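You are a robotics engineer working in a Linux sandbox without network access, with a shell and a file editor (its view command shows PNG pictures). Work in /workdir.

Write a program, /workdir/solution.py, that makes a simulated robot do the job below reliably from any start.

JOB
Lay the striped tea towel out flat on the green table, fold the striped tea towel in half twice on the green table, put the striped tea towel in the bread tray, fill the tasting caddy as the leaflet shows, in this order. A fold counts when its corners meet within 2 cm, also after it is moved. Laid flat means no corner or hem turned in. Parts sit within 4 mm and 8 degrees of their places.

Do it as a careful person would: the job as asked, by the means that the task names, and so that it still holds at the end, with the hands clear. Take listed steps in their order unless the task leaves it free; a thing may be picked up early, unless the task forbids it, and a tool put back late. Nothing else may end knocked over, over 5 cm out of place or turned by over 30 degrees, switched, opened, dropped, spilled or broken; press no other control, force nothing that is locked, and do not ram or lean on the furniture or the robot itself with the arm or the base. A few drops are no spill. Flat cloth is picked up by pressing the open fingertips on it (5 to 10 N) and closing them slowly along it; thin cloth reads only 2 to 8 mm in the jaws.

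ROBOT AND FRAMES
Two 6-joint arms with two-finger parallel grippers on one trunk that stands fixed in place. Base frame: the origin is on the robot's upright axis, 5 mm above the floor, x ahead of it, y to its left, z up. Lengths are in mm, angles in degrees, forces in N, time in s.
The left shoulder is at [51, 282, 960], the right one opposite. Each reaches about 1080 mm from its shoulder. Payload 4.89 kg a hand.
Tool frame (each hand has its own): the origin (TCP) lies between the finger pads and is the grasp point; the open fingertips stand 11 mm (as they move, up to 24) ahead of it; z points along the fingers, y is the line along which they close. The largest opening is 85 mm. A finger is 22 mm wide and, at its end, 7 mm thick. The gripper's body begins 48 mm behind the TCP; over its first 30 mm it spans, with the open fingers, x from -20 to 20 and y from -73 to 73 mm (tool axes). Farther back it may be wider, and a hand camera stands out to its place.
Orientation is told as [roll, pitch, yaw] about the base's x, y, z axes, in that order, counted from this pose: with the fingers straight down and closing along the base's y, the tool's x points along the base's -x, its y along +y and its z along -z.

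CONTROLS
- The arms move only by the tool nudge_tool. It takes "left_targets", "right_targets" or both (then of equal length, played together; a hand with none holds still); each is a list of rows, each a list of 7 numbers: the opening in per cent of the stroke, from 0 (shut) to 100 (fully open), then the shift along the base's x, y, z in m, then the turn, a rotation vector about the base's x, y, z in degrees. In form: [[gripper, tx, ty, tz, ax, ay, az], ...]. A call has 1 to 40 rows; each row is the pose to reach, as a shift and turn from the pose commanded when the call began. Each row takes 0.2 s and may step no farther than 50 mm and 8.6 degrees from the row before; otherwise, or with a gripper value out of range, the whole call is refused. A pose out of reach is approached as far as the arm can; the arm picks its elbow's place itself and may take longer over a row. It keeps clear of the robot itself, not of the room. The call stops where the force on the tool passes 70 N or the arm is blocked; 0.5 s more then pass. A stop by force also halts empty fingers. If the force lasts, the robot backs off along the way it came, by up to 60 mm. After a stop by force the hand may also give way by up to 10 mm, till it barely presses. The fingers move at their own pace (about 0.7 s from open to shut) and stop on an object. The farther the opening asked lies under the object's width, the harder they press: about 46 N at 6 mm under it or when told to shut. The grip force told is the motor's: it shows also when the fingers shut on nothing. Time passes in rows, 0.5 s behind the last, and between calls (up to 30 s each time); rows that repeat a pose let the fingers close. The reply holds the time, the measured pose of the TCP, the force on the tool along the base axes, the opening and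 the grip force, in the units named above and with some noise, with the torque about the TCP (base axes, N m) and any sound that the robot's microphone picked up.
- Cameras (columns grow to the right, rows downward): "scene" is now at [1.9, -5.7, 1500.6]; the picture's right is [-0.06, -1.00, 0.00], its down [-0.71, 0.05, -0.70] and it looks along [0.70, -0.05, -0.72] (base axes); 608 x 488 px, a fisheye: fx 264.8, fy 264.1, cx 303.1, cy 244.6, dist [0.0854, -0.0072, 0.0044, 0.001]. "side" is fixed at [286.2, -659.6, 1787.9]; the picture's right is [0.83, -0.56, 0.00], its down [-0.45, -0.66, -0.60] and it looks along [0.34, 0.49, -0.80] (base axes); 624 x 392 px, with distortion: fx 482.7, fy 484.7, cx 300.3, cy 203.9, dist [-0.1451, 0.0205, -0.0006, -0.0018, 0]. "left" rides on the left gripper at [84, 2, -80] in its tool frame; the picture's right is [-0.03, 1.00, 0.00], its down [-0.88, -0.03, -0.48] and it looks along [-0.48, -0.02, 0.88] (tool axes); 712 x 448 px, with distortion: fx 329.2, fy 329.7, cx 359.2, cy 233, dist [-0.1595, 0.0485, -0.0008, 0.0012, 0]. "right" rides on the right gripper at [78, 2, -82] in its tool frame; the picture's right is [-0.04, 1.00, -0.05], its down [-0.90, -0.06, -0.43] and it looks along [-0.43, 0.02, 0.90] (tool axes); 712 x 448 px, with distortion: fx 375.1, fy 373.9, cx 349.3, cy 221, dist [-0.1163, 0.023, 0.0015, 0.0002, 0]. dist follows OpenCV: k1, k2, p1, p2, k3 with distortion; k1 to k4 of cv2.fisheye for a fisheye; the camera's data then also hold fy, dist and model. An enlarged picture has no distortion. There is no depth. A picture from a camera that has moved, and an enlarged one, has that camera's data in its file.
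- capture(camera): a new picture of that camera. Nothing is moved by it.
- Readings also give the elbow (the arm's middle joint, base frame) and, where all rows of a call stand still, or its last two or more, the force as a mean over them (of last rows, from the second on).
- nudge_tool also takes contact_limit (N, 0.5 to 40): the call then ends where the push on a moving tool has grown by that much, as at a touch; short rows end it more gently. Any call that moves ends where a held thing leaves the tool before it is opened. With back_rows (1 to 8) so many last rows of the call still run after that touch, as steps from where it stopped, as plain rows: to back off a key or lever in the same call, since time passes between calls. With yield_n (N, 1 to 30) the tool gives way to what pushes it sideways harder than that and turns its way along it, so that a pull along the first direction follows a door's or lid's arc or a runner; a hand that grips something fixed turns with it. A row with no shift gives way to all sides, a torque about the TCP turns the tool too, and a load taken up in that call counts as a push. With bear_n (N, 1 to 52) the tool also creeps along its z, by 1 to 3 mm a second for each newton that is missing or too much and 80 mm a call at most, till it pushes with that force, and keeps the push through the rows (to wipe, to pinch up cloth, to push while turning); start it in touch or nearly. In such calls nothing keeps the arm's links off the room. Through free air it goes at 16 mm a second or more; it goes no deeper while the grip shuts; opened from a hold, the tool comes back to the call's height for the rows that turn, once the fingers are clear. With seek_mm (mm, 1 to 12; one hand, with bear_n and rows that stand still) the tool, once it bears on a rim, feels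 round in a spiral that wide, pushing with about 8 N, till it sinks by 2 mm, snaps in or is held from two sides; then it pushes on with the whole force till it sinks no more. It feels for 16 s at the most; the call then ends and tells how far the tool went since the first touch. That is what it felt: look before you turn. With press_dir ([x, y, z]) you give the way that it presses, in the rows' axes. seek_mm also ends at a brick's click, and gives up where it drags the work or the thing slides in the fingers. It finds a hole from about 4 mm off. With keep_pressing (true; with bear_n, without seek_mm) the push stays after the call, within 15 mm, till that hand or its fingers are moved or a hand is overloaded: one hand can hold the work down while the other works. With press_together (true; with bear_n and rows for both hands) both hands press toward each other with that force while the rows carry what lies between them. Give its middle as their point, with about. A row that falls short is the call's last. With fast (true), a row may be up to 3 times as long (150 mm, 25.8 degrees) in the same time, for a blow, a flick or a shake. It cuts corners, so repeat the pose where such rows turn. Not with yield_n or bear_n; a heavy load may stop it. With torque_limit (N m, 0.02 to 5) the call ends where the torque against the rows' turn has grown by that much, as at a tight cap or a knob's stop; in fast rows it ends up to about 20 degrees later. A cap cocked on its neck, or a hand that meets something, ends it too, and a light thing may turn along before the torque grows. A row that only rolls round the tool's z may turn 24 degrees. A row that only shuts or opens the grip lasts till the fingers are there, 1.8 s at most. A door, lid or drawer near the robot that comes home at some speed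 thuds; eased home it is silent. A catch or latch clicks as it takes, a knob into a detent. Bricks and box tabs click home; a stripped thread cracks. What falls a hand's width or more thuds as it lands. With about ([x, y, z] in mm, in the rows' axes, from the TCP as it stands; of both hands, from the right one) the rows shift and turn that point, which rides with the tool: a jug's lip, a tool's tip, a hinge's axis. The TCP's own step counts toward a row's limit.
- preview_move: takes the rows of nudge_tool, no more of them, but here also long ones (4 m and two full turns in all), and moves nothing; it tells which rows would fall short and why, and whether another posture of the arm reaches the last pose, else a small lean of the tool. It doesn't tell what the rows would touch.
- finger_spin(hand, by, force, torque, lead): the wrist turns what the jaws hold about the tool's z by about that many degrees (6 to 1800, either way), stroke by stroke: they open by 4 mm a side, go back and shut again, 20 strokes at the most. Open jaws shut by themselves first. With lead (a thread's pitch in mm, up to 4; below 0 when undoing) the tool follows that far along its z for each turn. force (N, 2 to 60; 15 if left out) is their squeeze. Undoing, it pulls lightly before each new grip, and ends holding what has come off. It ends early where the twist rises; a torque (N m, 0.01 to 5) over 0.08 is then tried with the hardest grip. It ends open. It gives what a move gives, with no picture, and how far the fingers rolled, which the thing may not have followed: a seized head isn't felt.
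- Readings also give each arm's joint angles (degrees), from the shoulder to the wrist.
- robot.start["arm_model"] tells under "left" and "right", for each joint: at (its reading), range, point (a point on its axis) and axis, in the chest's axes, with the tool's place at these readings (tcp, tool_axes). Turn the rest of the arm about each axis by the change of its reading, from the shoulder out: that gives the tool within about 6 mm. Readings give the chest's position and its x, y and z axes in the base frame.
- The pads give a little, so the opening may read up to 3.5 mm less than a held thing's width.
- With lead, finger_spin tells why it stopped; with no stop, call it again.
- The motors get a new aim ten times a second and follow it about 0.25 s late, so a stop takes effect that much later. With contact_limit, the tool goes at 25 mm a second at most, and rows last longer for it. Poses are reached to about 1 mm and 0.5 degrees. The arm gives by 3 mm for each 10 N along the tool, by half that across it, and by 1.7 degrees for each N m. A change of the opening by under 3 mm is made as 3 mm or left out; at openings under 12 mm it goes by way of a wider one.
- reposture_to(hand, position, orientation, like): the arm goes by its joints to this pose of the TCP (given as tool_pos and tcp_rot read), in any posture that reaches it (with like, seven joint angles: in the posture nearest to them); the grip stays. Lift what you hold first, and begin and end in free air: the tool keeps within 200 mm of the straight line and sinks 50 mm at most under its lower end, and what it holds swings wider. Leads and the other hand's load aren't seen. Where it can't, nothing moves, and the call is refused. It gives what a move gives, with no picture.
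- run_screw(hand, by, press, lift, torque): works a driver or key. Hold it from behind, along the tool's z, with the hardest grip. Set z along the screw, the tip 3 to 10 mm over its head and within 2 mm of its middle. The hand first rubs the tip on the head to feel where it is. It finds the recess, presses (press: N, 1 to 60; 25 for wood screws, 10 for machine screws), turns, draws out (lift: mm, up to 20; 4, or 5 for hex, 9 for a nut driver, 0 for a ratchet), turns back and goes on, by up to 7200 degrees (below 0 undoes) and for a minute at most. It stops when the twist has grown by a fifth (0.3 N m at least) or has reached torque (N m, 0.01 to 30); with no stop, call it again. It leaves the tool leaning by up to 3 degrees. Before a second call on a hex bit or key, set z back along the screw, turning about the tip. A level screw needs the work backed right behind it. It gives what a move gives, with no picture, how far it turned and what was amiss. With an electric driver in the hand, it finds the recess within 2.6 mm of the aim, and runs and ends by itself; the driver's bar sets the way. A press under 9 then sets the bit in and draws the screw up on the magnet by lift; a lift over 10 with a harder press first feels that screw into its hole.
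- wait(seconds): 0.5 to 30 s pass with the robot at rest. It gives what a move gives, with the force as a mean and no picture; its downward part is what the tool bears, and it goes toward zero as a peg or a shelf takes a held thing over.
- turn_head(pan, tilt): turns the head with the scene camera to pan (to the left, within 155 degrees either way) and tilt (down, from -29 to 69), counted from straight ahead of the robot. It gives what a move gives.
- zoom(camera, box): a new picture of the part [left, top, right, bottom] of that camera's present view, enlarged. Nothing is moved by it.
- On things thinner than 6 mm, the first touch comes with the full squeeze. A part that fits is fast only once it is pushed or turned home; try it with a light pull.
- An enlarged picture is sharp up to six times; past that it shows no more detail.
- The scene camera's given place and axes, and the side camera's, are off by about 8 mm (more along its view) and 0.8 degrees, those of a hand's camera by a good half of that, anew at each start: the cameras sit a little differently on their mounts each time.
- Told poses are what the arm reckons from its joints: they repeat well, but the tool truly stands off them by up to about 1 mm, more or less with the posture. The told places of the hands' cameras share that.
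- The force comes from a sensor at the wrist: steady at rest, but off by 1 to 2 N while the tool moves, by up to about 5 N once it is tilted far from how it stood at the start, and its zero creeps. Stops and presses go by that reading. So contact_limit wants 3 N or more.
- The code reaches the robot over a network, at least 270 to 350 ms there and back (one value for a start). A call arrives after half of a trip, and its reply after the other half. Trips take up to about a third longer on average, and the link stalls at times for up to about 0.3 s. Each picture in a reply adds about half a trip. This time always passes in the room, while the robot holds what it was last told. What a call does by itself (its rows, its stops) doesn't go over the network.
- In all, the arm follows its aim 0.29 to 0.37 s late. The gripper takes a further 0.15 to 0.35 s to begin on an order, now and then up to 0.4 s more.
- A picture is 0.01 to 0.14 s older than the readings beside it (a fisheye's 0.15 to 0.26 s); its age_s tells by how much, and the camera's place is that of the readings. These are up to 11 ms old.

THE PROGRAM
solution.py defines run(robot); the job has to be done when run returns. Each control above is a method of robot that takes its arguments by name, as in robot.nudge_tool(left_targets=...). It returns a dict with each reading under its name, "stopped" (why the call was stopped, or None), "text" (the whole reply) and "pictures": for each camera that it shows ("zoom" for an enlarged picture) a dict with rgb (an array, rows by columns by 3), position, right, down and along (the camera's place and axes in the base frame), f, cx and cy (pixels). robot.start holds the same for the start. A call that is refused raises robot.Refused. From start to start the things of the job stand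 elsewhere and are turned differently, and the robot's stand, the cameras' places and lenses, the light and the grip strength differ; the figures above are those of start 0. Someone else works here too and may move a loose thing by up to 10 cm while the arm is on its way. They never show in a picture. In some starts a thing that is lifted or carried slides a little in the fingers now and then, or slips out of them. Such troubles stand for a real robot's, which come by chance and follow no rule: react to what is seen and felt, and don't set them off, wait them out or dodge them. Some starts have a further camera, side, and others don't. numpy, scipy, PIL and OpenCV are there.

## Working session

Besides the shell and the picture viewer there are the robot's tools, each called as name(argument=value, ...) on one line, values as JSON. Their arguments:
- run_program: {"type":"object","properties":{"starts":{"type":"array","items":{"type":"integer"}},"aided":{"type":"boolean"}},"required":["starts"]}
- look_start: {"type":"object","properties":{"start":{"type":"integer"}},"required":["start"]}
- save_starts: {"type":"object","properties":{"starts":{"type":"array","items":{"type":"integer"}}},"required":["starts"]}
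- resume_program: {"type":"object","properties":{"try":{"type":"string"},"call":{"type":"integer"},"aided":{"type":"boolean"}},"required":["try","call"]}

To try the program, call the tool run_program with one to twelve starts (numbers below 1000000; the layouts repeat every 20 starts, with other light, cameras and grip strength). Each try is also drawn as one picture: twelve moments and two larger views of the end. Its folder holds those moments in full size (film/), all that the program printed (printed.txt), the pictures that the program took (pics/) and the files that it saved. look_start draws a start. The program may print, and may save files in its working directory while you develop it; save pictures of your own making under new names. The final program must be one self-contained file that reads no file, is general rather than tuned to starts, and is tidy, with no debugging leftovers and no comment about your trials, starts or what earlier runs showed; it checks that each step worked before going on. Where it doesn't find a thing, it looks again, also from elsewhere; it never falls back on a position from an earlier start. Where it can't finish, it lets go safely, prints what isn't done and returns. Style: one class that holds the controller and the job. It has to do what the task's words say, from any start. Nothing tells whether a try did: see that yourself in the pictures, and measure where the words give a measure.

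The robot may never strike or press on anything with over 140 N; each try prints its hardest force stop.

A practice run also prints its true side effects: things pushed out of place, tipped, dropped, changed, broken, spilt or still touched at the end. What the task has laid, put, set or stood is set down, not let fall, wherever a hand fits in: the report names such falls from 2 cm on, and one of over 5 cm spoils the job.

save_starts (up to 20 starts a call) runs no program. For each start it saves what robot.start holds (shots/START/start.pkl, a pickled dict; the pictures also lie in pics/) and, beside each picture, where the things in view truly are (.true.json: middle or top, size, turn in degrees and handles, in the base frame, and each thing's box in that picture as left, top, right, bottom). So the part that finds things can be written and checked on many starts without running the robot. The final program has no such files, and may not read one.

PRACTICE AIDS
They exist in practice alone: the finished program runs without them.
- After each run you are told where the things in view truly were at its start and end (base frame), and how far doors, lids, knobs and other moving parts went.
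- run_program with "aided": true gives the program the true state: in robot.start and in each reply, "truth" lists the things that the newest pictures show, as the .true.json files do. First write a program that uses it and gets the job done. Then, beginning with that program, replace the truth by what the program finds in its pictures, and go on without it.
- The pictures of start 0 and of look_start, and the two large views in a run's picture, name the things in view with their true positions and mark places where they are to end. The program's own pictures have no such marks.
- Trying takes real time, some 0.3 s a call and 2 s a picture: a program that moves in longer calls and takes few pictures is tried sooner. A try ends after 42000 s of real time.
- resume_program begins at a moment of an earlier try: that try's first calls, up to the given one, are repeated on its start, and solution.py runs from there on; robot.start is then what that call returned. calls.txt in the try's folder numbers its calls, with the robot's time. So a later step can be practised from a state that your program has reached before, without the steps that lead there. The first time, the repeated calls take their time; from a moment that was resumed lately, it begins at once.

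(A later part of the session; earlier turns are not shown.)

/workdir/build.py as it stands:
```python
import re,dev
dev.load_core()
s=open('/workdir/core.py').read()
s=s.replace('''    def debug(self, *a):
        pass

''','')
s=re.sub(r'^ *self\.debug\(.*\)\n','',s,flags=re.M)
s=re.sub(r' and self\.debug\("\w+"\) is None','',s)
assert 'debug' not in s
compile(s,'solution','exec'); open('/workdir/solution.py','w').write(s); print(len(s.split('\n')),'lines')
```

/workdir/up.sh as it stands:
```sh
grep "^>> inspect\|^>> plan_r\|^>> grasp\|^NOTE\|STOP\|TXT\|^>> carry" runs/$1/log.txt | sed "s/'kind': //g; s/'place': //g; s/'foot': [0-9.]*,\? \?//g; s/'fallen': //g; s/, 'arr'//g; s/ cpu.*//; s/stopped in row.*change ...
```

```bash
cd /workdir; for d in runs/082*; do echo $d; grep "^DROPPED\|^AFTER\|>> grasp\|>> locate" $d/log.txt | sed "s/'view', //g; s/'kind': //; s/'place': //" | cut -c1-230; done
```

```text
runs/082_start103
>> grasp ['right', [704.3, -214.1, 780.4], 36.96] = True cpu 0.0
DROPPED [('straw', [304.0, 295.0], 0), ('spoon', [350.0, 36.0], 0), ('marma', [383.0, 132.0], 0), ('spoon', [242.0, 6.0], 90), ('blueb', [147.0, 300.0], 0), ('spoon', [49.0, 65.0], 0)]
>> locate [{'pot', [824.0, -393.1], 'fallen': True, 'foot': 0.0}, ['view']] = [824.0, -393.1, 750.7, -20.2, 2.3] cpu 9.2
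>> locate [{'pot', [824.6, -392.6], 'fallen': True, 'foot': 0.0}, ['view'], 'arr'] = [824.6, -392.6, 750.8, -20.7, 0.2] cpu 1.8
>> grasp ['right', [824.6, -392.6, 766.8], 49.18] = True cpu 0.0
>> locate [{'pot', [649.7, -200.7], 'fallen': True, 'foot': 0.0}, ['view'], 'arr'] = [649.7, -200.7, 752.4, -70.1, 2.7] cpu 1.4
>> grasp ['right', [653.4, -211.0, 767.4], 36.96] = True cpu 0.0
AFTER [('straw', [304.0, 295.0], 0), ('spoon', [350.0, 36.0], 0), ('marma', [383.0, 132.0], 0), ('spoon', [68.0, 195.0], 0), ('blueb', [147.0, 300.0], 0), ('spoon', [49.0, 65.0], 0)]
>> grasp ['right', [964.3, -267.8, 774.6], 36.96] = True cpu 0.0
DROPPED [('straw', [304.0, 295.0], 0), ('spoon', [350.0, 36.0], 0), ('marma', [124.0, -26.0], 0), ('spoon', [68.0, 195.0], 0), ('blueb', [147.0, 300.0], 0), ('spoon', [49.0, 65.0], 0)]
>> locate [{'orange', [707.4, -424.0], 'foot': 0.0, 'fallen': False}, ['view'], 'arr'] = [707.4, -424.0, 755.4, 175.8, 80.9] cpu 1.4
>> grasp ['right', [706.1, -423.9, 774.8], 36.96] = True cpu 0.0
AFTER [('straw', [304.0, 295.0], 0), ('spoon', [350.0, 36.0], 0), ('marma', [89.0, 598.0], 0), ('spoon', [68.0, 195.0], 0), ('blueb', [147.0, 300.0], 0), ('spoon', [49.0, 65.0], 0)]
runs/082_start105
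>> grasp ['right', [907.1, -306.7, 787.3], 33.8] = True cpu 0.0
DROPPED [('straw', [367.0, 311.0], 0), ('spoon', [60.0, 281.0], 0), ('marma', [105.0, 75.0], 0), ('spoon', [205.0, -7.0], 90), ('blueb', [122.0, 170.0], 0), ('spoon', [366.0, 69.0], 0)]
>> locate [{'pot', [752.5, -453.6], 'fallen': True, 'foot': 0.0}, ['view']] = [752.5, -453.6, 762.2, -3.8, -1.6] cpu 8.4
>> locate [{'pot', [753.3, -454.6], 'fallen': True, 'foot': 0.0}, ['view'], 'arr'] = [753.3, -454.6, 759.9, -0.3, 3.8] cpu 2.2
>> grasp ['right', [749.0, -454.5, 774.9], 33.8] = True cpu 0.0
>> locate [{'pot', [678.7, 349.4], 'fallen': True, 'foot': 0.0}, ['view'], 'arr'] = [678.7, 349.4, 761.4, 83.4, 4.7] cpu 1.7
>> grasp ['left', [679.9, 360.3, 776.5], 33.8] = True cpu 0.0
AFTER [('straw', [367.0, 311.0], 0), ('spoon', [60.0, 281.0], 0), ('marma', [105.0, 75.0], 0), ('spoon', [77.0, 812.0], 0), ('blueb', [122.0, 170.0], 0), ('spoon', [366.0, 69.0], 0)]
>> grasp ['right', [931.9, -146.1, 782.0], 33.8] = True cpu 0.0
DROPPED [('straw', [159.0, -23.0], 0), ('spoon', [60.0, 281.0], 0), ('marma', [105.0, 75.0], 0), ('spoon', [77.0, 812.0], 0), ('blueb', [122.0, 170.0], 0), ('spoon', [366.0, 69.0], 0)]
>> locate [{'red', [707.0, -466.5], 'foot': 0.0, 'fallen': False}, ['view'], 'arr'] = [707.0, -466.5, 763.9, -163.2, 75.9] cpu 1.4
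>> grasp ['right', [705.1, -468.1, 782.1], 33.8] = True cpu 0.0
AFTER [('straw', [335.0, 280.0], 0), ('spoon', [60.0, 281.0], 0), ('marma', [105.0, 75.0], 0), ('spoon', [77.0, 812.0], 0), ('blueb', [122.0, 170.0], 0), ('spoon', [366.0, 69.0], 0)]
runs/082_start107
>> grasp ['right', [923.5, -355.1, 777.1], 34.92] = True cpu 0.0
DROPPED [('straw', [42.0, 168.0], 0), ('spoon', [336.0, 274.0], 0), ('marma', [420.0, 77.0], 0), ('spoon', [279.0, -26.0], 90), ('blueb', [100.0, 80.0], 0), ('spoon', [102.0, 297.0], 0)]
>> locate [{'pot', [835.7, -544.2], 'fallen': True, 'foot': 0.0}, ['view']] = [835.7, -544.2, 751.1, -46.4, -2.2] cpu 7.6
>> locate [{'pot', [835.1, -543.4], 'fallen': True, 'foot': 0.0}, ['view'], 'arr'] = [835.1, -543.4, 751.0, -46.5, -1.7] cpu 1.8
>> grasp ['right', [832.2, -540.3, 766.1], 34.92] = True cpu 0.0
>> locate [{'pot', [699.7, 300.1], 'fallen': True, 'foot': 0.0}, ['view'], 'arr'] = [699.7, 300.1, 748.8, 80.8, 7.0] cpu 1.3
>> grasp ['left', [701.5, 311.0, 764.2], 34.92] = True cpu 0.0
AFTER [('straw', [42.0, 168.0], 0), ('spoon', [336.0, 274.0], 0), ('marma', [420.0, 77.0], 0), ('spoon', [89.0, 826.0], 0), ('blueb', [100.0, 80.0], 0), ('spoon', [102.0, 297.0], 0)]
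>> grasp ['right', [668.0, -420.6, 771.8], 34.92] = True cpu 0.0
DROPPED [('straw', [42.0, 168.0], 0), ('spoon', [336.0, 274.0], 0), ('marma', [420.0, 77.0], 0), ('spoon', [89.0, 826.0], 0), ('blueb', [147.0, -19.0], 0), ('spoon', [102.0, 297.0], 0)]
>> locate [{'purple', [703.2, -526.2], 'foot': 0.0, 'fallen': False}, ['view'], 'arr'] = None cpu 1.0
>> grasp ['right', [705.0, -524.0, 771.8], 34.92] = True cpu 0.0
AFTER [('straw', [42.0, 168.0], 0), ('spoon', [336.0, 274.0], 0), ('marma', [420.0, 77.0], 0), ('spoon', [89.0, 826.0], 0), ('blueb', [320.0, 221.0], 0), ('spoon', [102.0, 297.0], 0)]
runs/082_start109
>> grasp ['right', [977.9, -226.2, 792.9], 37.16] = True cpu 0.0
DROPPED [('straw', [84.0, 147.0], 0), ('spoon', [404.0, 246.0], 0), ('marma', [120.0, 66.0], 0), ('spoon', [283.0, 14.0], 90), ('blueb', [174.0, 258.0], 0), ('spoon', [353.0, 49.0], 0)]
>> locate [{'pot', [857.6, -397.8], 'fallen': True, 'foot': 0.0}, ['view']] = [857.6, -397.8, 762.2, 8.4, 2.3] cpu 9.6
>> locate [{'pot', [857.1, -398.8], 'fallen': True, 'foot': 0.0}, ['view'], 'arr'] = [857.1, -398.8, 760.2, 8.0, 0.8] cpu 2.4
>> grasp ['right', [857.4, -400.9, 776.0], 49.44] = True cpu 0.0
>> locate [{'pot', [648.9, -125.2], 'fallen': True, 'foot': 0.0}, ['view'], 'arr'] = [648.9, -125.2, 762.3, 116.7, 1.6] cpu 1.8
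>> grasp ['right', [643.9, -115.3, 777.1], 37.16] = True cpu 0.0
AFTER [('straw', [84.0, 147.0], 0), ('spoon', [404.0, 246.0], 0), ('marma', [120.0, 66.0], 0), ('spoon', [75.0, 285.0], 0), ('blueb', [174.0, 258.0], 0), ('spoon', [353.0, 49.0], 0)]
>> grasp ['right', [693.3, -344.8, 787.7], 37.16] = True cpu 0.0
DROPPED [('straw', [84.0, 147.0], 0), ('spoon', [404.0, 246.0], 0), ('marma', [144.0, -5.0], 0), ('spoon', [75.0, 285.0], 0), ('blueb', [174.0, 258.0], 0), ('spoon', [353.0, 49.0], 0)]
>> locate [{'orange', [718.3, -416.1], 'foot': 0.0, 'fallen': False}, ['view'], 'arr'] = [718.3, -416.1, 765.8, 160.5, 83.7] cpu 1.3
>> grasp ['right', [716.4, -416.3, 787.7], 37.16] = True cpu 0.0
AFTER [('straw', [84.0, 147.0], 0), ('spoon', [404.0, 246.0], 0), ('marma', [73.0, 560.0], 0), ('spoon', [75.0, 285.0], 0), ('blueb', [174.0, 258.0], 0), ('spoon', [353.0, 49.0], 0)]
runs/082_start111
>> grasp ['right', [837.0, 36.3, 788.2], 37.02] = True cpu 0.0
DROPPED [('straw', [141.0, 282.0], 0), ('spoon', [271.0, -44.0], 90), ('marma', [124.0, 40.0], 0), ('spoon', [346.0, 114.0], 0), ('blueb', [42.0, 123.0], 0), ('spoon', [349.0, 50.0], 0)]
>> locate [{'pot', [885.0, -320.0], 'fallen': True, 'foot': 0.0}, ['view']] = [885.0, -320.0, 759.8, -43.1, -3.3] cpu 9.6
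>> locate [{'pot', [885.0, -320.1], 'fallen': True, 'foot': 0.0}, ['view'], 'arr'] = [885.0, -320.1, 759.7, -44.6, -4.8] cpu 1.3
>> grasp ['right', [883.5, -318.7, 775.5], 37.02] = True cpu 0.0
>> locate [{'pot', [623.4, 301.4], 'fallen': True, 'foot': 0.0}, ['view'], 'arr'] = [623.4, 301.4, 759.4, 79.3, 6.4] cpu 1.7
>> grasp ['left', [625.5, 312.1, 774.8], 37.02] = True cpu 0.0
AFTER [('straw', [141.0, 282.0], 0), ('spoon', [80.0, 599.0], 0), ('marma', [124.0, 40.0], 0), ('spoon', [346.0, 114.0], 0), ('blueb', [42.0, 123.0], 0), ('spoon', [349.0, 50.0], 0)]
>> grasp ['right', [721.4, -8.9, 782.6], 37.02] = True cpu 0.0
DROPPED [('straw', [200.0, -17.0], 0), ('spoon', [80.0, 599.0], 0), ('marma', [124.0, 40.0], 0), ('spoon', [346.0, 114.0], 0), ('blueb', [42.0, 123.0], 0), ('spoon', [349.0, 50.0], 0)]
>> locate [{'red', [813.8, -300.7], 'foot': 0.0, 'fallen': False}, ['view'], 'arr'] = [813.8, -300.7, 763.3, -172.6, 77.3] cpu 1.3
>> grasp ['right', [812.5, -300.7, 782.6], 37.02] = True cpu 0.0
AFTER [('straw', [69.0, 274.0], 0), ('spoon', [80.0, 599.0], 0), ('marma', [124.0, 40.0], 0), ('spoon', [346.0, 114.0], 0), ('blueb', [42.0, 123.0], 0), ('spoon', [349.0, 50.0], 0)]
runs/082_start112
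>> grasp ['right', [805.1, -64.7, 790.3], 38.2] = True cpu 0.0
DROPPED [('straw', [373.0, 198.0], 0), ('spoon', [112.0, 52.0], 90), ('marma', [107.0, 197.0], 0), ('spoon', [73.0, 63.0], 0), ('blueb', [147.0, 280.0], 0), ('spoon', [371.0, 32.0], 0)]
>> locate [{'pot', [691.1, -323.0], 'fallen': True, 'foot': 0.0}, ['view']] = [691.1, -323.0, 761.1, 57.3, 7.9] cpu 9.8
>> locate [{'pot', [691.0, -322.9], 'fallen': True, 'foot': 0.0}, ['view'], 'arr'] = [691.0, -322.9, 761.6, 59.6, 4.2] cpu 2.5
>> grasp ['right', [691.0, -322.9, 777.6], 50.82] = True cpu 0.0
>> locate [{'pot', [681.7, -199.2], 'fallen': True, 'foot': 0.0}, ['view'], 'arr'] = None cpu 2.0
>> locate [{'pot', [693.7, -186.9], 'fallen': True, 'foot': 0.0}, ['view']] = [693.7, -186.9, 763.5, 37.9, 0.0] cpu 9.1
>> locate [{'pot', [694.1, -186.4], 'fallen': True, 'foot': 0.0}, ['view'], 'arr'] = [694.1, -186.4, 762.1, 37.1, -1.0] cpu 1.7
>> grasp ['right', [692.4, -187.7, 777.9], 38.2] = True cpu 0.0
>> locate [{'pot', [653.3, 225.5], 'fallen': True, 'foot': 0.0}, ['view'], 'arr'] = [653.3, 225.5, 757.5, 71.3, -0.7] cpu 1.5
>> grasp ['left', [656.8, 235.9, 772.1], 38.2] = True cpu 0.0
>> locate [{'pot', [663.6, 226.9], 'fallen': True, 'foot': 0.0}, ['view'], 'arr'] = [663.6, 226.9, 757.9, 78.8, -0.5] cpu 0.9
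>> grasp ['left', [665.8, 237.7, 772.5], 38.2] = True cpu 0.0
AFTER [('straw', [373.0, 198.0], 0), ('spoon', [88.0, 601.0], 0), ('marma', [88.0, 269.0], 0), ('spoon', [73.0, 63.0], 0), ('blueb', [147.0, 280.0], 0), ('spoon', [371.0, 32.0], 0)]
>> grasp ['right', [661.6, -106.9, 784.4], 38.2] = True cpu 0.0
DROPPED [('straw', [373.0, 198.0], 0), ('spoon', [88.0, 601.0], 0), ('marma', [159.0, -10.0], 0), ('spoon', [73.0, 63.0], 0), ('blueb', [147.0, 280.0], 0), ('spoon', [371.0, 32.0], 0)]
>> locate [{'orange', [740.6, -383.6], 'foot': 0.0, 'fallen': False}, ['view'], 'arr'] = [740.6, -383.6, 764.0, 5.0, 87.4] cpu 1.5
>> grasp ['right', [741.7, -384.1, 784.4], 38.2] = True cpu 0.0
AFTER [('straw', [373.0, 198.0], 0), ('spoon', [88.0, 601.0], 0), ('marma', [137.0, 25.0], 0), ('spoon', [73.0, 63.0], 0), ('blueb', [147.0, 280.0], 0), ('spoon', [371.0, 32.0], 0)]
runs/082_start114
>> grasp ['right', [742.9, -179.8, 781.1], 34.11] = True cpu 0.0
DROPPED [('straw', [362.0, 134.0], 0), ('spoon', [343.0, 65.0], 0), ('marma', [267.0, 260.0], 0), ('spoon', [70.0, 261.0], 0), ('blueb', [87.0, 130.0], 0), ('spoon', [153.0, 129.0], 0)]
AFTER [('straw', [362.0, 134.0], 0), ('spoon', [343.0, 65.0], 0), ('marma', [267.0, 260.0], 0), ('spoon', [70.0, 261.0], 0), ('blueb', [87.0, 130.0], 0), ('spoon', [153.0, 129.0], 0)]
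>> grasp ['right', [951.3, -151.7, 775.4], 34.11] = True cpu 0.0
DROPPED [('straw', [241.0, 13.0], 90), ('spoon', [343.0, 65.0], 0), ('marma', [267.0, 260.0], 0), ('spoon', [70.0, 261.0], 0), ('blueb', [87.0, 130.0], 0), ('spoon', [153.0, 129.0], 0)]
>> locate [{'red', [847.9, -283.2], 'foot': 0.0, 'fallen': True}, ['view'], 'arr'] = [847.9, -283.2, 753.0, 150.8, -5.8] cpu 1.3
>> locate [{'red', [848.0, -283.4], 'foot': 0.0, 'fallen': True}, ['view'], 'arr'] = [848.0, -283.4, 753.2, 150.2, -8.4] cpu 1.8
>> grasp ['right', [848.0, -283.4, 769.2], 40.18] = True cpu 0.0
>> locate [{'red', [625.3, 248.8], 'foot': 0.0, 'fallen': True}, ['view'], 'arr'] = [625.3, 248.8, 753.4, -105.0, -7.6] cpu 1.4
>> grasp ['right', [622.4, 238.2, 767.2], 34.11] = True cpu 0.0
>> locate [{'red', [625.1, 250.2], 'foot': 0.0, 'fallen': False}, ['view'], 'arr'] = [625.1, 250.2, 756.7, 150.3, 89.7] cpu 1.3
AFTER [('straw', [84.0, 570.0], 0), ('spoon', [343.0, 65.0], 0), ('marma', [267.0, 260.0], 0), ('spoon', [70.0, 261.0], 0), ('blueb', [87.0, 130.0], 0), ('spoon', [153.0, 129.0], 0)]
runs/082_start116
>> grasp ['right', [859.6, -21.4, 778.5], 35.06] = True cpu 0.0
DROPPED [('straw', [85.0, 248.0], 0), ('spoon', [368.0, -33.0], 90), ('marma', [145.0, 211.0], 0), ('spoon', [395.0, 192.0], 0), ('blueb', [154.0, 141.0], 0), ('spoon', [365.0, 110.0], 0)]
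>> locate [{'pot', [962.2, -376.9], 'fallen': True, 'foot': 0.0}, ['view']] = [962.2, -376.9, 749.5, -16.3, -2.4] cpu 8.2
>> locate [{'pot', [962.1, -376.5], 'fallen': True, 'foot': 0.0}, ['view'], 'arr'] = [962.1, -376.5, 750.2, -17.1, -0.5] cpu 2.0
>> grasp ['right', [960.1, -375.9, 765.9], 35.06] = True cpu 0.0
>> locate [{'pot', [633.0, 195.9], 'fallen': True, 'foot': 0.0}, ['view'], 'arr'] = [633.0, 195.9, 749.0, 70.5, 6.6] cpu 1.9
>> grasp ['left', [636.6, 206.2, 764.3], 35.06] = True cpu 0.0
>> locate [{'pot', [652.9, 207.2], 'fallen': True, 'foot': 0.0}, ['view'], 'arr'] = [652.9, 207.2, 748.7, 70.6, 5.7] cpu 1.8
>> grasp ['right', [652.9, 207.2, 764.7], 35.06] = True cpu 0.0
>> locate [{'pot', [625.5, 199.7], 'fallen': True, 'foot': 0.0}, ['view'], 'arr'] = [625.5, 199.7, 748.2, 66.7, -2.8] cpu 2.1
>> grasp ['left', [629.9, 209.8, 762.6], 35.06] = True cpu 0.0
AFTER [('straw', [85.0, 248.0], 0), ('spoon', [69.0, 563.0], 0), ('marma', [145.0, 211.0], 0), ('spoon', [395.0, 192.0], 0), ('blueb', [154.0, 141.0], 0), ('spoon', [365.0, 110.0], 0)]
>> grasp ['right', [737.0, -216.3, 773.1], 35.06] = True cpu 0.0
DROPPED [('straw', [85.0, 248.0], 0), ('spoon', [69.0, 563.0], 0), ('marma', [145.0, 211.0], 0), ('spoon', [395.0, 192.0], 0), ('blueb', [279.0, -14.0], 0), ('spoon', [365.0, 110.0], 0)]
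>> locate [{'purple', [872.7, -362.8], 'foot': 0.0, 'fallen': False}, ['view'], 'arr'] = [872.7, -362.8, 753.7, 171.4, 86.0] cpu 1.5
>> grasp ['right', [871.9, -362.3, 773.1], 35.06] = True cpu 0.0
AFTER [('straw', [85.0, 248.0], 0), ('spoon', [69.0, 563.0], 0), ('marma', [145.0, 211.0], 0), ('spoon', [395.0, 192.0], 0), ('blueb', [277.0, 275.0], 0), ('spoon', [365.0, 110.0], 0)]
```

```bash
cd /workdir && python3 dev.py && python3 build.py && python3 lint.py solution.py | grep -v "unused local"; wc solution.py; cp solution.py final_083.py; rm -rf src_083; cp -r src src_083; head -60 solution.py
```

```text
2285 lines
unused globals {'run'}
missing set() unused {'work', '__init__'}
long []
  2284  15474 127783 solution.py
"""Lay a tea towel flat, fold it twice, put it in the bread tray and fill the tasting caddy.

Lengths are in mm and angles in degrees, in the base frame, unless a name says otherwise.
"""
import functools
import itertools

import cv2
import numpy as np
from scipy import ndimage, optimize
from scipy.spatial.transform import Rotation

STEPS = ("lay the towel flat", "fold it twice", "put it in the bread tray", "fill the tasting caddy")
HANDS = ("left", "right")
SIDE = {"left": 1.0, "right": -1.0}
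OTHER = {"left": "right", "right": "left"}
UP = np.array([0.0, 0.0, 1.0])
FINGERS_DOWN = np.diag([-1.0, 1.0, -1.0])
CELL = 2.5
LEVELS = np.array([6.0, 26.0, 36.0, 56.0, 90.0, 130.0, 175.0, 240.0, 330.0])


class Trouble(Exception):
    """A step of the job could not be done."""


# ---------------------------------------------------------------- geometry

def unit(v):
    v = np.asarray(v, float)
    return v / max(np.linalg.norm(v), 1e-9)


def dist(a, b):
    return float(np.linalg.norm(np.asarray(a, float) - b))


def heading(angle):
    return np.array([np.cos(np.radians(angle)), np.sin(np.radians(angle))])


def bearing(v):
    return float(np.degrees(np.arctan2(v[1], v[0])))


def across(v):
    return np.array([-v[1], v[0]])


def wrap(angle, period=360.0):
    return (angle + period / 2) % period - period / 2


def at(xy, z):
    """Points of the plane, put at a height."""
    xy = np.asarray(xy, float)[..., :2]
    return np.concatenate([xy, np.broadcast_to(z, xy.shape[:-1])[..., None]], axis=-1)


def turn(rotvec):
```

run_program(starts=[124,125,126,128,129,130,131,132,133,134,135,136], aided=false)

```text
start 124: the simulator could not run this start; take another

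start 125: the simulator could not run this start; take another

start 126: the program ran to its end; ended at 812 s after 302 calls; force stops 0; side effects: none; picture: runs/083_start126/film.png
truly, at the start (base frame, mm): striped tea towel middle [750.0, 72.0, 756.0], its own corners [[868.0, 100.0, 738.0], [740.0, 210.0, 738.0], [691.0, 166.0, 738.0], [790.0, -46.0, 769.0]], 25% lying open; green table top [877.0, 37.0, 737.0], turned -91.0 degrees; bread tray top [743.0, 317.0, 742.0], turned -92.0 degrees; strawberry jam jar middle [649.0, -196.0, 757.0], turned 129.0 degrees; spoon pot middle [911.0, -146.0, 759.0], turned 160.0 degrees; marmalade jar middle [917.0, -308.0, 757.0], turned -177.0 degrees; spoon pot middle [692.0, -153.0, 759.0], turned 175.0 degrees; blueberry jam jar middle [934.0, -251.0, 757.0], turned -136.0 degrees; spoon pot middle [651.0, -343.0, 759.0], turned 157.0 degrees; bread tray middle [743.0, 317.0, 752.0], turned -92.0 degrees; plain mini bagel middle [662.0, -450.0, 749.0], turned -148.0 degrees; tasting caddy middle [814.0, -287.0, 747.0], turned -89.0 degrees; cocoa mini bagel middle [769.0, -478.0, 749.0], turned -100.0 degrees; green tea mini bagel middle [639.0, -570.0, 749.0], turned 22.0 degrees; plain mini bagel middle [755.0, -560.0, 749.0], turned -163.0 degrees; folded yellow t-shirt middle [822.0, 614.0, 786.0]
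truly, at the end (base frame, mm): striped tea towel middle [739.0, 323.0, 746.0], its own corners [[639.0, 388.0, 748.0], [641.0, 389.0, 743.0], [639.0, 391.0, 745.0], [641.0, 387.0, 746.0]], 24% lying open; green table top [877.0, 37.0, 737.0], turned -91.0 degrees; bread tray top [743.0, 317.0, 742.0], turned -92.0 degrees; strawberry jam jar middle [789.0, -235.0, 768.0], turned 123.0 degrees; spoon pot middle [842.0, -288.0, 771.0], turned -158.0 degrees; marmalade jar middle [789.0, -287.0, 768.0], turned 115.0 degrees; spoon pot middle [842.0, -234.0, 771.0], turned 165.0 degrees; blueberry jam jar middle [791.0, -342.0, 768.0], turned -91.0 degrees; spoon pot middle [844.0, -338.0, 771.0], turned 95.0 degrees; green tea mini bagel middle [639.0, -570.0, 749.0], turned 22.0 degrees; plain mini bagel middle [662.0, -450.0, 749.0], turned -148.0 degrees; collar middle [689.0, -682.0, 745.0], turned -172.0 degrees; plain mini bagel middle [755.0, -560.0, 749.0], turned -163.0 degrees; cocoa mini bagel middle [769.0, -478.0, 749.0], turned -100.0 degrees

start 128: the simulator could not run this start; take another

start 129: the simulator could not run this start; take another

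start 130: the program ran to its end; ended at 1056 s after 409 calls; force stops 0; side effects: none; picture: runs/083_start130/film.png
truly, at the start (base frame, mm): striped tea towel middle [790.0, -7.0, 759.0], its own corners [[894.0, -24.0, 739.0], [862.0, -93.0, 739.0], [637.0, -25.0, 739.0], [741.0, 52.0, 760.0]], 21% lying open; green table top [874.0, 30.0, 738.0], turned -93.0 degrees; bread tray top [880.0, 292.0, 743.0], turned -99.0 degrees; strawberry jam jar middle [619.0, -113.0, 759.0], turned 172.0 degrees; spoon pot middle [924.0, -352.0, 761.0], turned 155.0 degrees; marmalade jar middle [664.0, -339.0, 759.0], turned 163.0 degrees; spoon pot middle [911.0, -229.0, 761.0], turned -173.0 degrees; blueberry jam jar middle [938.0, -106.0, 759.0], turned -179.0 degrees; spoon pot middle [622.0, -213.0, 761.0], turned -159.0 degrees; tasting caddy middle [797.0, -301.0, 749.0], turned -80.0 degrees; plain mini bagel middle [662.0, -508.0, 750.0], turned -130.0 degrees; cocoa mini bagel middle [761.0, -499.0, 750.0], turned -81.0 degrees; dowel middle [867.0, -522.0, 815.0], turned -171.0 degrees; green tea mini bagel middle [626.0, -587.0, 750.0], turned 96.0 degrees; plain mini bagel middle [748.0, -579.0, 750.0], turned 168.0 degrees
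truly, at the end (base frame, mm): striped tea towel middle [882.0, 299.0, 747.0], its own corners [[792.0, 375.0, 745.0], [790.0, 367.0, 757.0], [793.0, 377.0, 748.0], [791.0, 373.0, 746.0]], 25% lying open; green table top [874.0, 30.0, 738.0], turned -93.0 degrees; bread tray top [880.0, 292.0, 743.0], turned -99.0 degrees; strawberry jam jar middle [763.0, -254.0, 770.0], turned 157.0 degrees; spoon pot middle [816.0, -245.0, 773.0], turned 154.0 degrees; marmalade jar middle [773.0, -307.0, 770.0], turned -146.0 degrees; spoon pot middle [834.0, -349.0, 773.0], turned 137.0 degrees; blueberry jam jar middle [782.0, -361.0, 770.0], turned 176.0 degrees; spoon pot middle [825.0, -296.0, 773.0], turned 147.0 degrees; green tea mini bagel middle [626.0, -587.0, 750.0], turned 96.0 degrees; plain mini bagel middle [662.0, -508.0, 750.0], turned -130.0 degrees; collar middle [592.0, -720.0, 746.0], turned 167.0 degrees; plain mini bagel middle [748.0, -579.0, 750.0], turned 168.0 degrees; cocoa mini bagel middle [761.0, -499.0, 750.0], turned -81.0 degrees; collar middle [587.0, -820.0, 746.0], turned 157.0 degrees

start 131: the simulator could not run this start; take another

start 132: the program ran to its end; ended at 870 s after 334 calls; force stops 0; side effects: none; picture: runs/083_start132/film.png
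truly, at the start (base frame, mm): striped tea towel middle [774.0, 44.0, 761.0], its own corners [[884.0, 17.0, 740.0], [787.0, 8.0, 740.0], [627.0, 6.0, 740.0], [735.0, 89.0, 767.0]], 21% lying open; green table top [867.0, 81.0, 739.0], turned -88.0 degrees; bread tray top [785.0, 396.0, 745.0], turned -97.0 degrees; strawberry jam jar middle [948.0, -168.0, 762.0], turned 168.0 degrees; spoon pot middle [805.0, -65.0, 765.0], turned 164.0 degrees; marmalade jar middle [682.0, -178.0, 762.0], turned 175.0 degrees; spoon pot middle [657.0, -316.0, 765.0], turned -175.0 degrees; blueberry jam jar middle [720.0, -94.0, 762.0], turned -162.0 degrees; spoon pot middle [952.0, -334.0, 765.0], turned 161.0 degrees; bread tray middle [785.0, 396.0, 755.0], turned -97.0 degrees; plain mini bagel middle [675.0, -408.0, 751.0], turned -89.0 degrees; cocoa mini bagel middle [765.0, -437.0, 751.0], turned -75.0 degrees; tasting caddy middle [813.0, -253.0, 751.0], turned -92.0 degrees; green tea mini bagel middle [666.0, -534.0, 751.0], turned 48.0 degrees; dowel middle [912.0, -411.0, 821.0], turned -151.0 degrees; folded yellow t-shirt middle [784.0, 655.0, 788.0]
truly, at the end (base frame, mm): striped tea towel middle [778.0, 405.0, 749.0], its own corners [[688.0, 476.0, 745.0], [681.0, 468.0, 759.0], [681.0, 476.0, 752.0], [685.0, 472.0, 749.0]], 25% lying open; green table top [867.0, 81.0, 739.0], turned -88.0 degrees; bread tray top [785.0, 396.0, 745.0], turned -97.0 degrees; strawberry jam jar middle [788.0, -193.0, 774.0], turned 169.0 degrees; spoon pot middle [847.0, -195.0, 777.0], turned 129.0 degrees; marmalade jar middle [786.0, -253.0, 774.0], turned -152.0 degrees; spoon pot middle [844.0, -312.0, 777.0], turned 123.0 degrees; blueberry jam jar middle [784.0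, -311.0, 774.0], turned -164.0 degrees; spoon pot middle [845.0, -254.0, 777.0], turned -93.0 degrees; green tea mini bagel middle [666.0, -534.0, 751.0], turned 48.0 degrees; plain mini bagel middle [675.0, -408.0, 751.0], turned -89.0 degrees; collar middle [649.0, -728.0, 747.0], turned -138.0 degrees; collar middle [716.0, -648.0, 747.0], turned 165.0 degrees; folded yellow t-shirt middle [784.0, 655.0, 788.0]; cocoa mini bagel middle [765.0, -437.0, 751.0], turned -75.0 degrees; plain mini bagel middle [789.0, -538.0, 751.0], turned -171.0 degrees

start 133: the program ran to its end; ended at 802 s after 312 calls; force stops 0; side effects: none; picture: runs/083_start133/film.png
truly, at the start (base frame, mm): striped tea towel middle [786.0, 7.0, 769.0], its own corners [[880.0, -36.0, 749.0], [855.0, 19.0, 763.0], [639.0, -32.0, 749.0], [732.0, 42.0, 785.0]], 19% lying open; green table top [880.0, 28.0, 748.0], turned -91.0 degrees; bread tray top [806.0, 307.0, 753.0], turned -109.0 degrees; strawberry jam jar middle [671.0, -154.0, 769.0], turned 174.0 degrees; spoon pot middle [862.0, -173.0, 772.0], turned 146.0 degrees; marmalade jar middle [698.0, -251.0, 769.0], turned -173.0 degrees; spoon pot middle [938.0, -208.0, 772.0], turned -143.0 degrees; blueberry jam jar middle [638.0, -339.0, 769.0], turned 167.0 degrees; spoon pot middle [941.0, -350.0, 772.0], turned 153.0 degrees; plain mini bagel middle [632.0, -477.0, 760.0], turned -136.0 degrees; tasting caddy middle [821.0, -314.0, 759.0], turned -80.0 degrees; bread tray middle [806.0, 307.0, 764.0], turned -109.0 degrees; dowel middle [848.0, -501.0, 824.0], turned -172.0 degrees; green tea mini bagel middle [644.0, -569.0, 760.0], turned 26.0 degrees; cocoa mini bagel middle [722.0, -546.0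, 760.0], turned -43.0 degrees
truly, at the end (base frame, mm): striped tea towel middle [797.0, 314.0, 758.0], its own corners [[724.0, 412.0, 754.0], [713.0, 396.0, 763.0], [724.0, 410.0, 762.0], [721.0, 402.0, 759.0]], 26% lying open; green table top [880.0, 28.0, 748.0], turned -91.0 degrees; bread tray top [806.0, 307.0, 753.0], turned -109.0 degrees; strawberry jam jar middle [786.0, -264.0, 781.0], turned 162.0 degrees; spoon pot middle [840.0, -255.0, 783.0], turned 161.0 degrees; marmalade jar middle [795.0, -319.0, 781.0], turned -130.0 degrees; spoon pot middle [860.0, -362.0, 783.0], turned 137.0 degrees; blueberry jam jar middle [806.0, -372.0, 781.0], turned 133.0 degrees; spoon pot middle [850.0, -308.0, 783.0], turned 116.0 degrees; plain mini bagel middle [632.0, -477.0, 760.0], turned -136.0 degrees; green tea mini bagel middle [644.0, -569.0, 760.0], turned 26.0 degrees; cocoa mini bagel middle [722.0, -546.0, 760.0], turned -43.0 degrees; collar middle [631.0, -725.0, 756.0], turned 140.0 degrees; plain mini bagel middle [727.0, -627.0, 760.0], turned -180.0 degrees; dowel middle [848.0, -501.0, 824.0], turned -172.0 degrees; dowel middle [855.0, -549.0, 824.0], turned -172.0 degrees

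start 134: the simulator could not run this start; take another

start 135: the simulator could not run this start; take another

start 136: the simulator could not run this start; take another
```

```bash
cd /workdir && ls runs | tail -14; for s in 126 130 132 133; do echo == $s; cat runs/083_start$s/printed.txt; done; cat keys.py; cat fin.py; free -g; nproc; df -h . | tail -1
```

```text
082_start114
082_start116
083_start124
083_start125
083_start126
083_start128
083_start129
083_start130
083_start131
083_start132
083_start133
083_start134
083_start135
083_start136
== 126
== 130
== 132
== 133
import sys,os,glob,cv2,numpy as np
# keys.py NNN k0 k1 -> v/a.png : flat (L,R), fold 1, fold 2, tray, caddy
def keys(d):
    fs=sorted((int(os.path.basename(f).split('_')[0]),os.path.basename(f).split('_')[1][:-4],f) for f in glob.glob(d+'/pics/*.png'))
    have={(n,c):f for n,c,f in fs}
    singles=[n for n,c,f in fs if c=='left' and (n+1,'right') not in have]
    pairs=[n for n,c,f in fs if c=='left' and (n+1,'right') in have]
    tray,aloft,hover=singles[-1],singles[-2],singles[-3]
    flat=max(p for p in pairs if p<hover); f1=min(p for p in pairs if p>hover); f2=min(p for p in pairs if p>aloft)
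    last=max(n for n,c,f in fs if c=='right')
    return [have[k] for k in ((flat,'left'),(flat+1,'right'),(f1,'left'),(f2,'left'),(tray,'left'),(last,'right'))]
if __name__=='__main__':
    ds=sorted(glob.glob(f'runs/{sys.argv[1]}_start*'),key=lambda d:int(d.split('start')[1]))[int(sys.argv[2]):int(sys.argv[3])]
    rows=[]
    for d in ds:
        row=[]
        for f,(x0,x1) in zip(keys(d),((120,590),(90,620),(170,520),(220,500),(200,520),(190,520))):
            im=cv2.imread(f)[20:350,x0:x1].copy()
            cv2.putText(im,d.split('start')[1]+':'+os.path.basename(f)[:-4],(4,20),0,0.7,(0,255,255),2)
            row.append(im)
        rows.append(np.hstack(row))
    im=np.vstack(rows)
    cv2.imwrite('v/a.png',cv2.resize(im,None,fx=0.8,fy=0.8,interpolation=cv2.INTER_AREA))
import numpy as np,itertools
D={91:([[709,542,745],[709,538,756],[712,542,748],[711,538,746]],744,-81),
92:([[683,468,748],[683,459,747],[684,461,745],[686,460,751]],745,-97),
93:([[724,409,768],[713,406,754],[716,412,761],[719,407,767]],753,-109),
94:([[787,516,742],[773,515,751],[776,514,747],[780,513,744]],741,-149),
95:([[687,325,751],[678,316,759],[683,327,755],[682,326,753]],750,-98),
96:([[678,377,751],[692,376,743],[682,391,742],[682,376,748]],736,-76),
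97:([[699,267,768],[703,270,755],[705,274,756],[701,269,763]],746,-67),
98:([[709,301,755],[711,292,772],[703,296,759],[712,299,757]],752,-39),
100:([[720,467,746],[719,452,751],[717,464,754],[720,466,741]],740,-126),
101:([[825,494,746],[814,482,751],[821,487,745],[819,485,744]],740,-111),
102:([[699,393,755],[695,389,758],[692,392,764],[697,392,753]],746,-103)}
def show(k,C,z,a):
    C=np.array(C,float); t=np.radians(a+90); R=np.array([[np.cos(t),np.sin(t),0],[-np.sin(t),np.cos(t),0],[0,0,1]])
    P=(C-np.r_[C[:,:2].mean(0),z])@R.T; o=np.argsort(P[:,2])
    print(k,o,'along',P[o,0].round(),'across',P[o,1].round(),'z',P[o,2],'max3d %.1f max2d %.1f'%tuple(max(np.linalg.norm((p-q)[:n]) for p,q in itertools.combinations(C,2)) for n in(3,2)))
if __name__=='__main__':
    for k,v in D.items(): show(k,*v)
               total        used        free      shared  buff/cache   available
Mem:               3           0           2           0           1           3
Swap:              0           0           0
2
/dev/vda        252G   31G   51G  38% /
```

View /workdir/runs/083_start133/film.png

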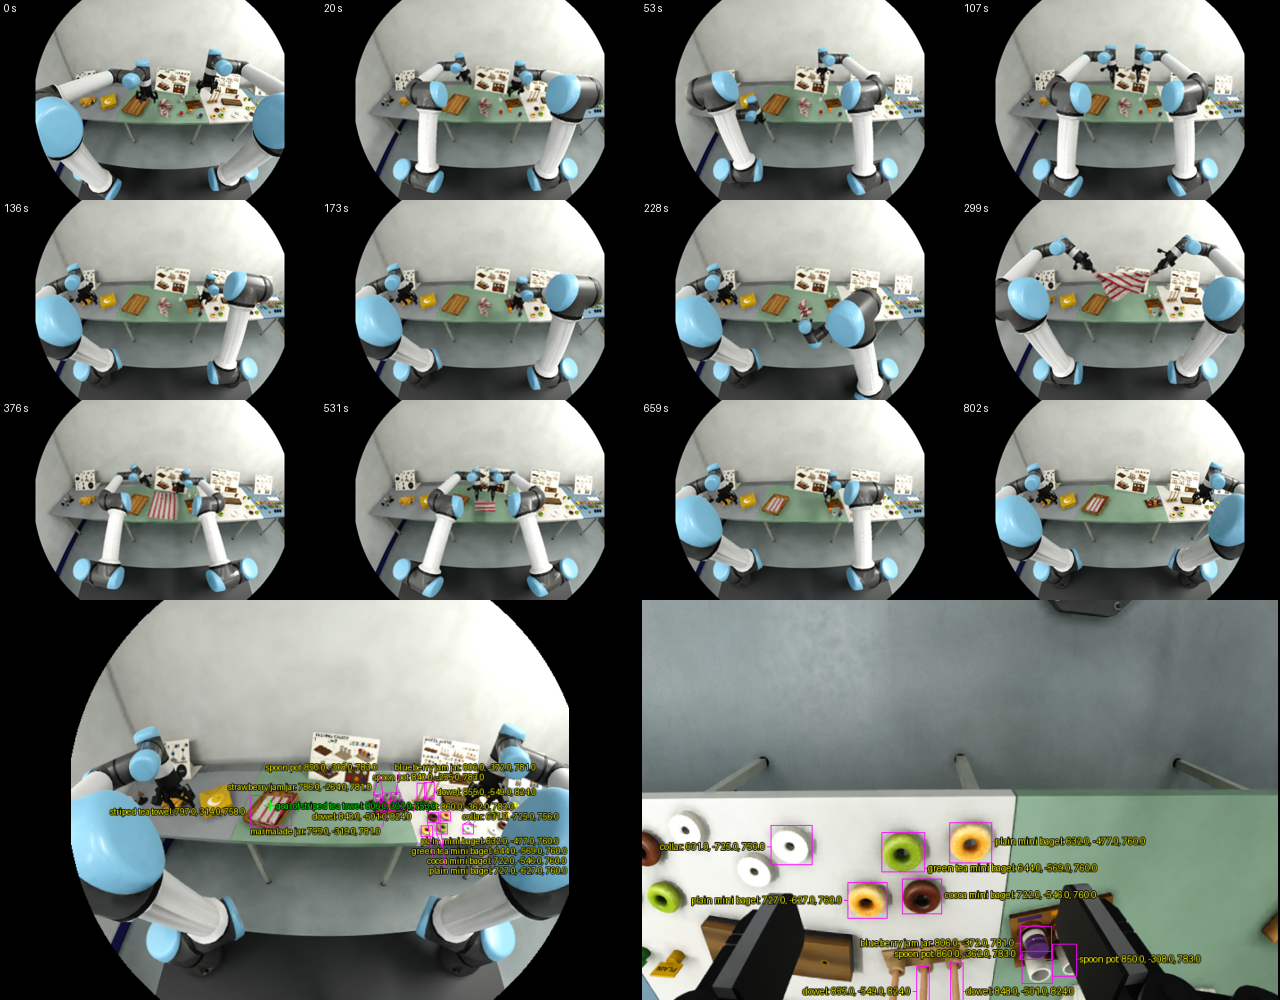

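```bash
cd /workdir && for s in 124 125 128 129 131 134 135 136; do echo == $s; ls -la runs/083_start$s; tail -3 runs/083_start$s/calls.txt 2>/dev/null; ls runs/083_start$s/pics 2>/dev/null | wc -l; done
```

```text
== 124
total 160
drwxr-xr-x   4 agent agent   4096 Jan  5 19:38 .
drwxr-xr-x 176 agent agent   4096 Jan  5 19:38 ..
drwxr-xr-x   2 agent agent  20480 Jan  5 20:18 .link
drwxr-xr-x   2 agent agent   4096 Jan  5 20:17 pics
-rw-r--r--   1 agent agent      0 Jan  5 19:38 printed.txt
-rw-r--r--   1 agent agent 127783 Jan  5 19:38 solution.py
132
== 125
total 160
drwxr-xr-x   4 agent agent   4096 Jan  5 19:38 .
drwxr-xr-x 176 agent agent   4096 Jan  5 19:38 ..
drwxr-xr-x   2 agent agent  20480 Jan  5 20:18 .link
drwxr-xr-x   2 agent agent   4096 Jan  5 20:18 pics
-rw-r--r--   1 agent agent      0 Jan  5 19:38 printed.txt
-rw-r--r--   1 agent agent 127783 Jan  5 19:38 solution.py
154
== 128
total 168
drwxr-xr-x   4 agent agent   4096 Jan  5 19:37 .
drwxr-xr-x 176 agent agent   4096 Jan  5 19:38 ..
drwxr-xr-x   2 agent agent  20480 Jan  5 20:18 .link
drwxr-xr-x   2 agent agent  12288 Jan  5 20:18 pics
-rw-r--r--   1 agent agent      0 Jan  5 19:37 printed.txt
-rw-r--r--   1 agent agent 127783 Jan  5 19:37 solution.py
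176
== 129
total 168
drwxr-xr-x   4 agent agent   4096 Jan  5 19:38 .
drwxr-xr-x 176 agent agent   4096 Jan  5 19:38 ..
drwxr-xr-x   2 agent agent  20480 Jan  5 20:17 .link
drwxr-xr-x   2 agent agent  12288 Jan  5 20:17 pics
-rw-r--r--   1 agent agent      0 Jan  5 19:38 printed.txt
-rw-r--r--   1 agent agent 127783 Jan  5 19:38 solution.py
178
== 131
total 168
drwxr-xr-x   4 agent agent   4096 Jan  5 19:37 .
drwxr-xr-x 176 agent agent   4096 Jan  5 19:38 ..
drwxr-xr-x   2 agent agent  20480 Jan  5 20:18 .link
drwxr-xr-x   2 agent agent  12288 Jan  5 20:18 pics
-rw-r--r--   1 agent agent      0 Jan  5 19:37 printed.txt
-rw-r--r--   1 agent agent 127783 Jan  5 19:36 solution.py
244
== 134
total 156
drwxr-xr-x   4 agent agent   4096 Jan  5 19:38 .
drwxr-xr-x 176 agent agent   4096 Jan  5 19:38 ..
drwxr-xr-x   2 agent agent  16384 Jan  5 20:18 .link
drwxr-xr-x   2 agent agent   4096 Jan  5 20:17 pics
-rw-r--r--   1 agent agent      0 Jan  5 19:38 printed.txt
-rw-r--r--   1 agent agent 127783 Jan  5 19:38 solution.py
116
== 135
total 164
drwxr-xr-x   4 agent agent   4096 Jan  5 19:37 .
drwxr-xr-x 176 agent agent   4096 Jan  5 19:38 ..
drwxr-xr-x   2 agent agent  20480 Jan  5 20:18 .link
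drwxr-xr-x   2 agent agent   4096 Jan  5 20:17 pics
-rw-r--r--   1 agent agent      0 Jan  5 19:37 printed.txt
-rw-r--r--   1 agent agent 127783 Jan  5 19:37 solution.py
140
== 136
total 164
drwxr-xr-x   4 agent agent   4096 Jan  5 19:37 .
drwxr-xr-x 176 agent agent   4096 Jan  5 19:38 ..
drwxr-xr-x   2 agent agent  20480 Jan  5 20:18 .link
drwxr-xr-x   2 agent agent   4096 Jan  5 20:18 pics
-rw-r--r--   1 agent agent      0 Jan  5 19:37 printed.txt
-rw-r--r--   1 agent agent 127783 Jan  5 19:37 solution.py
114
```

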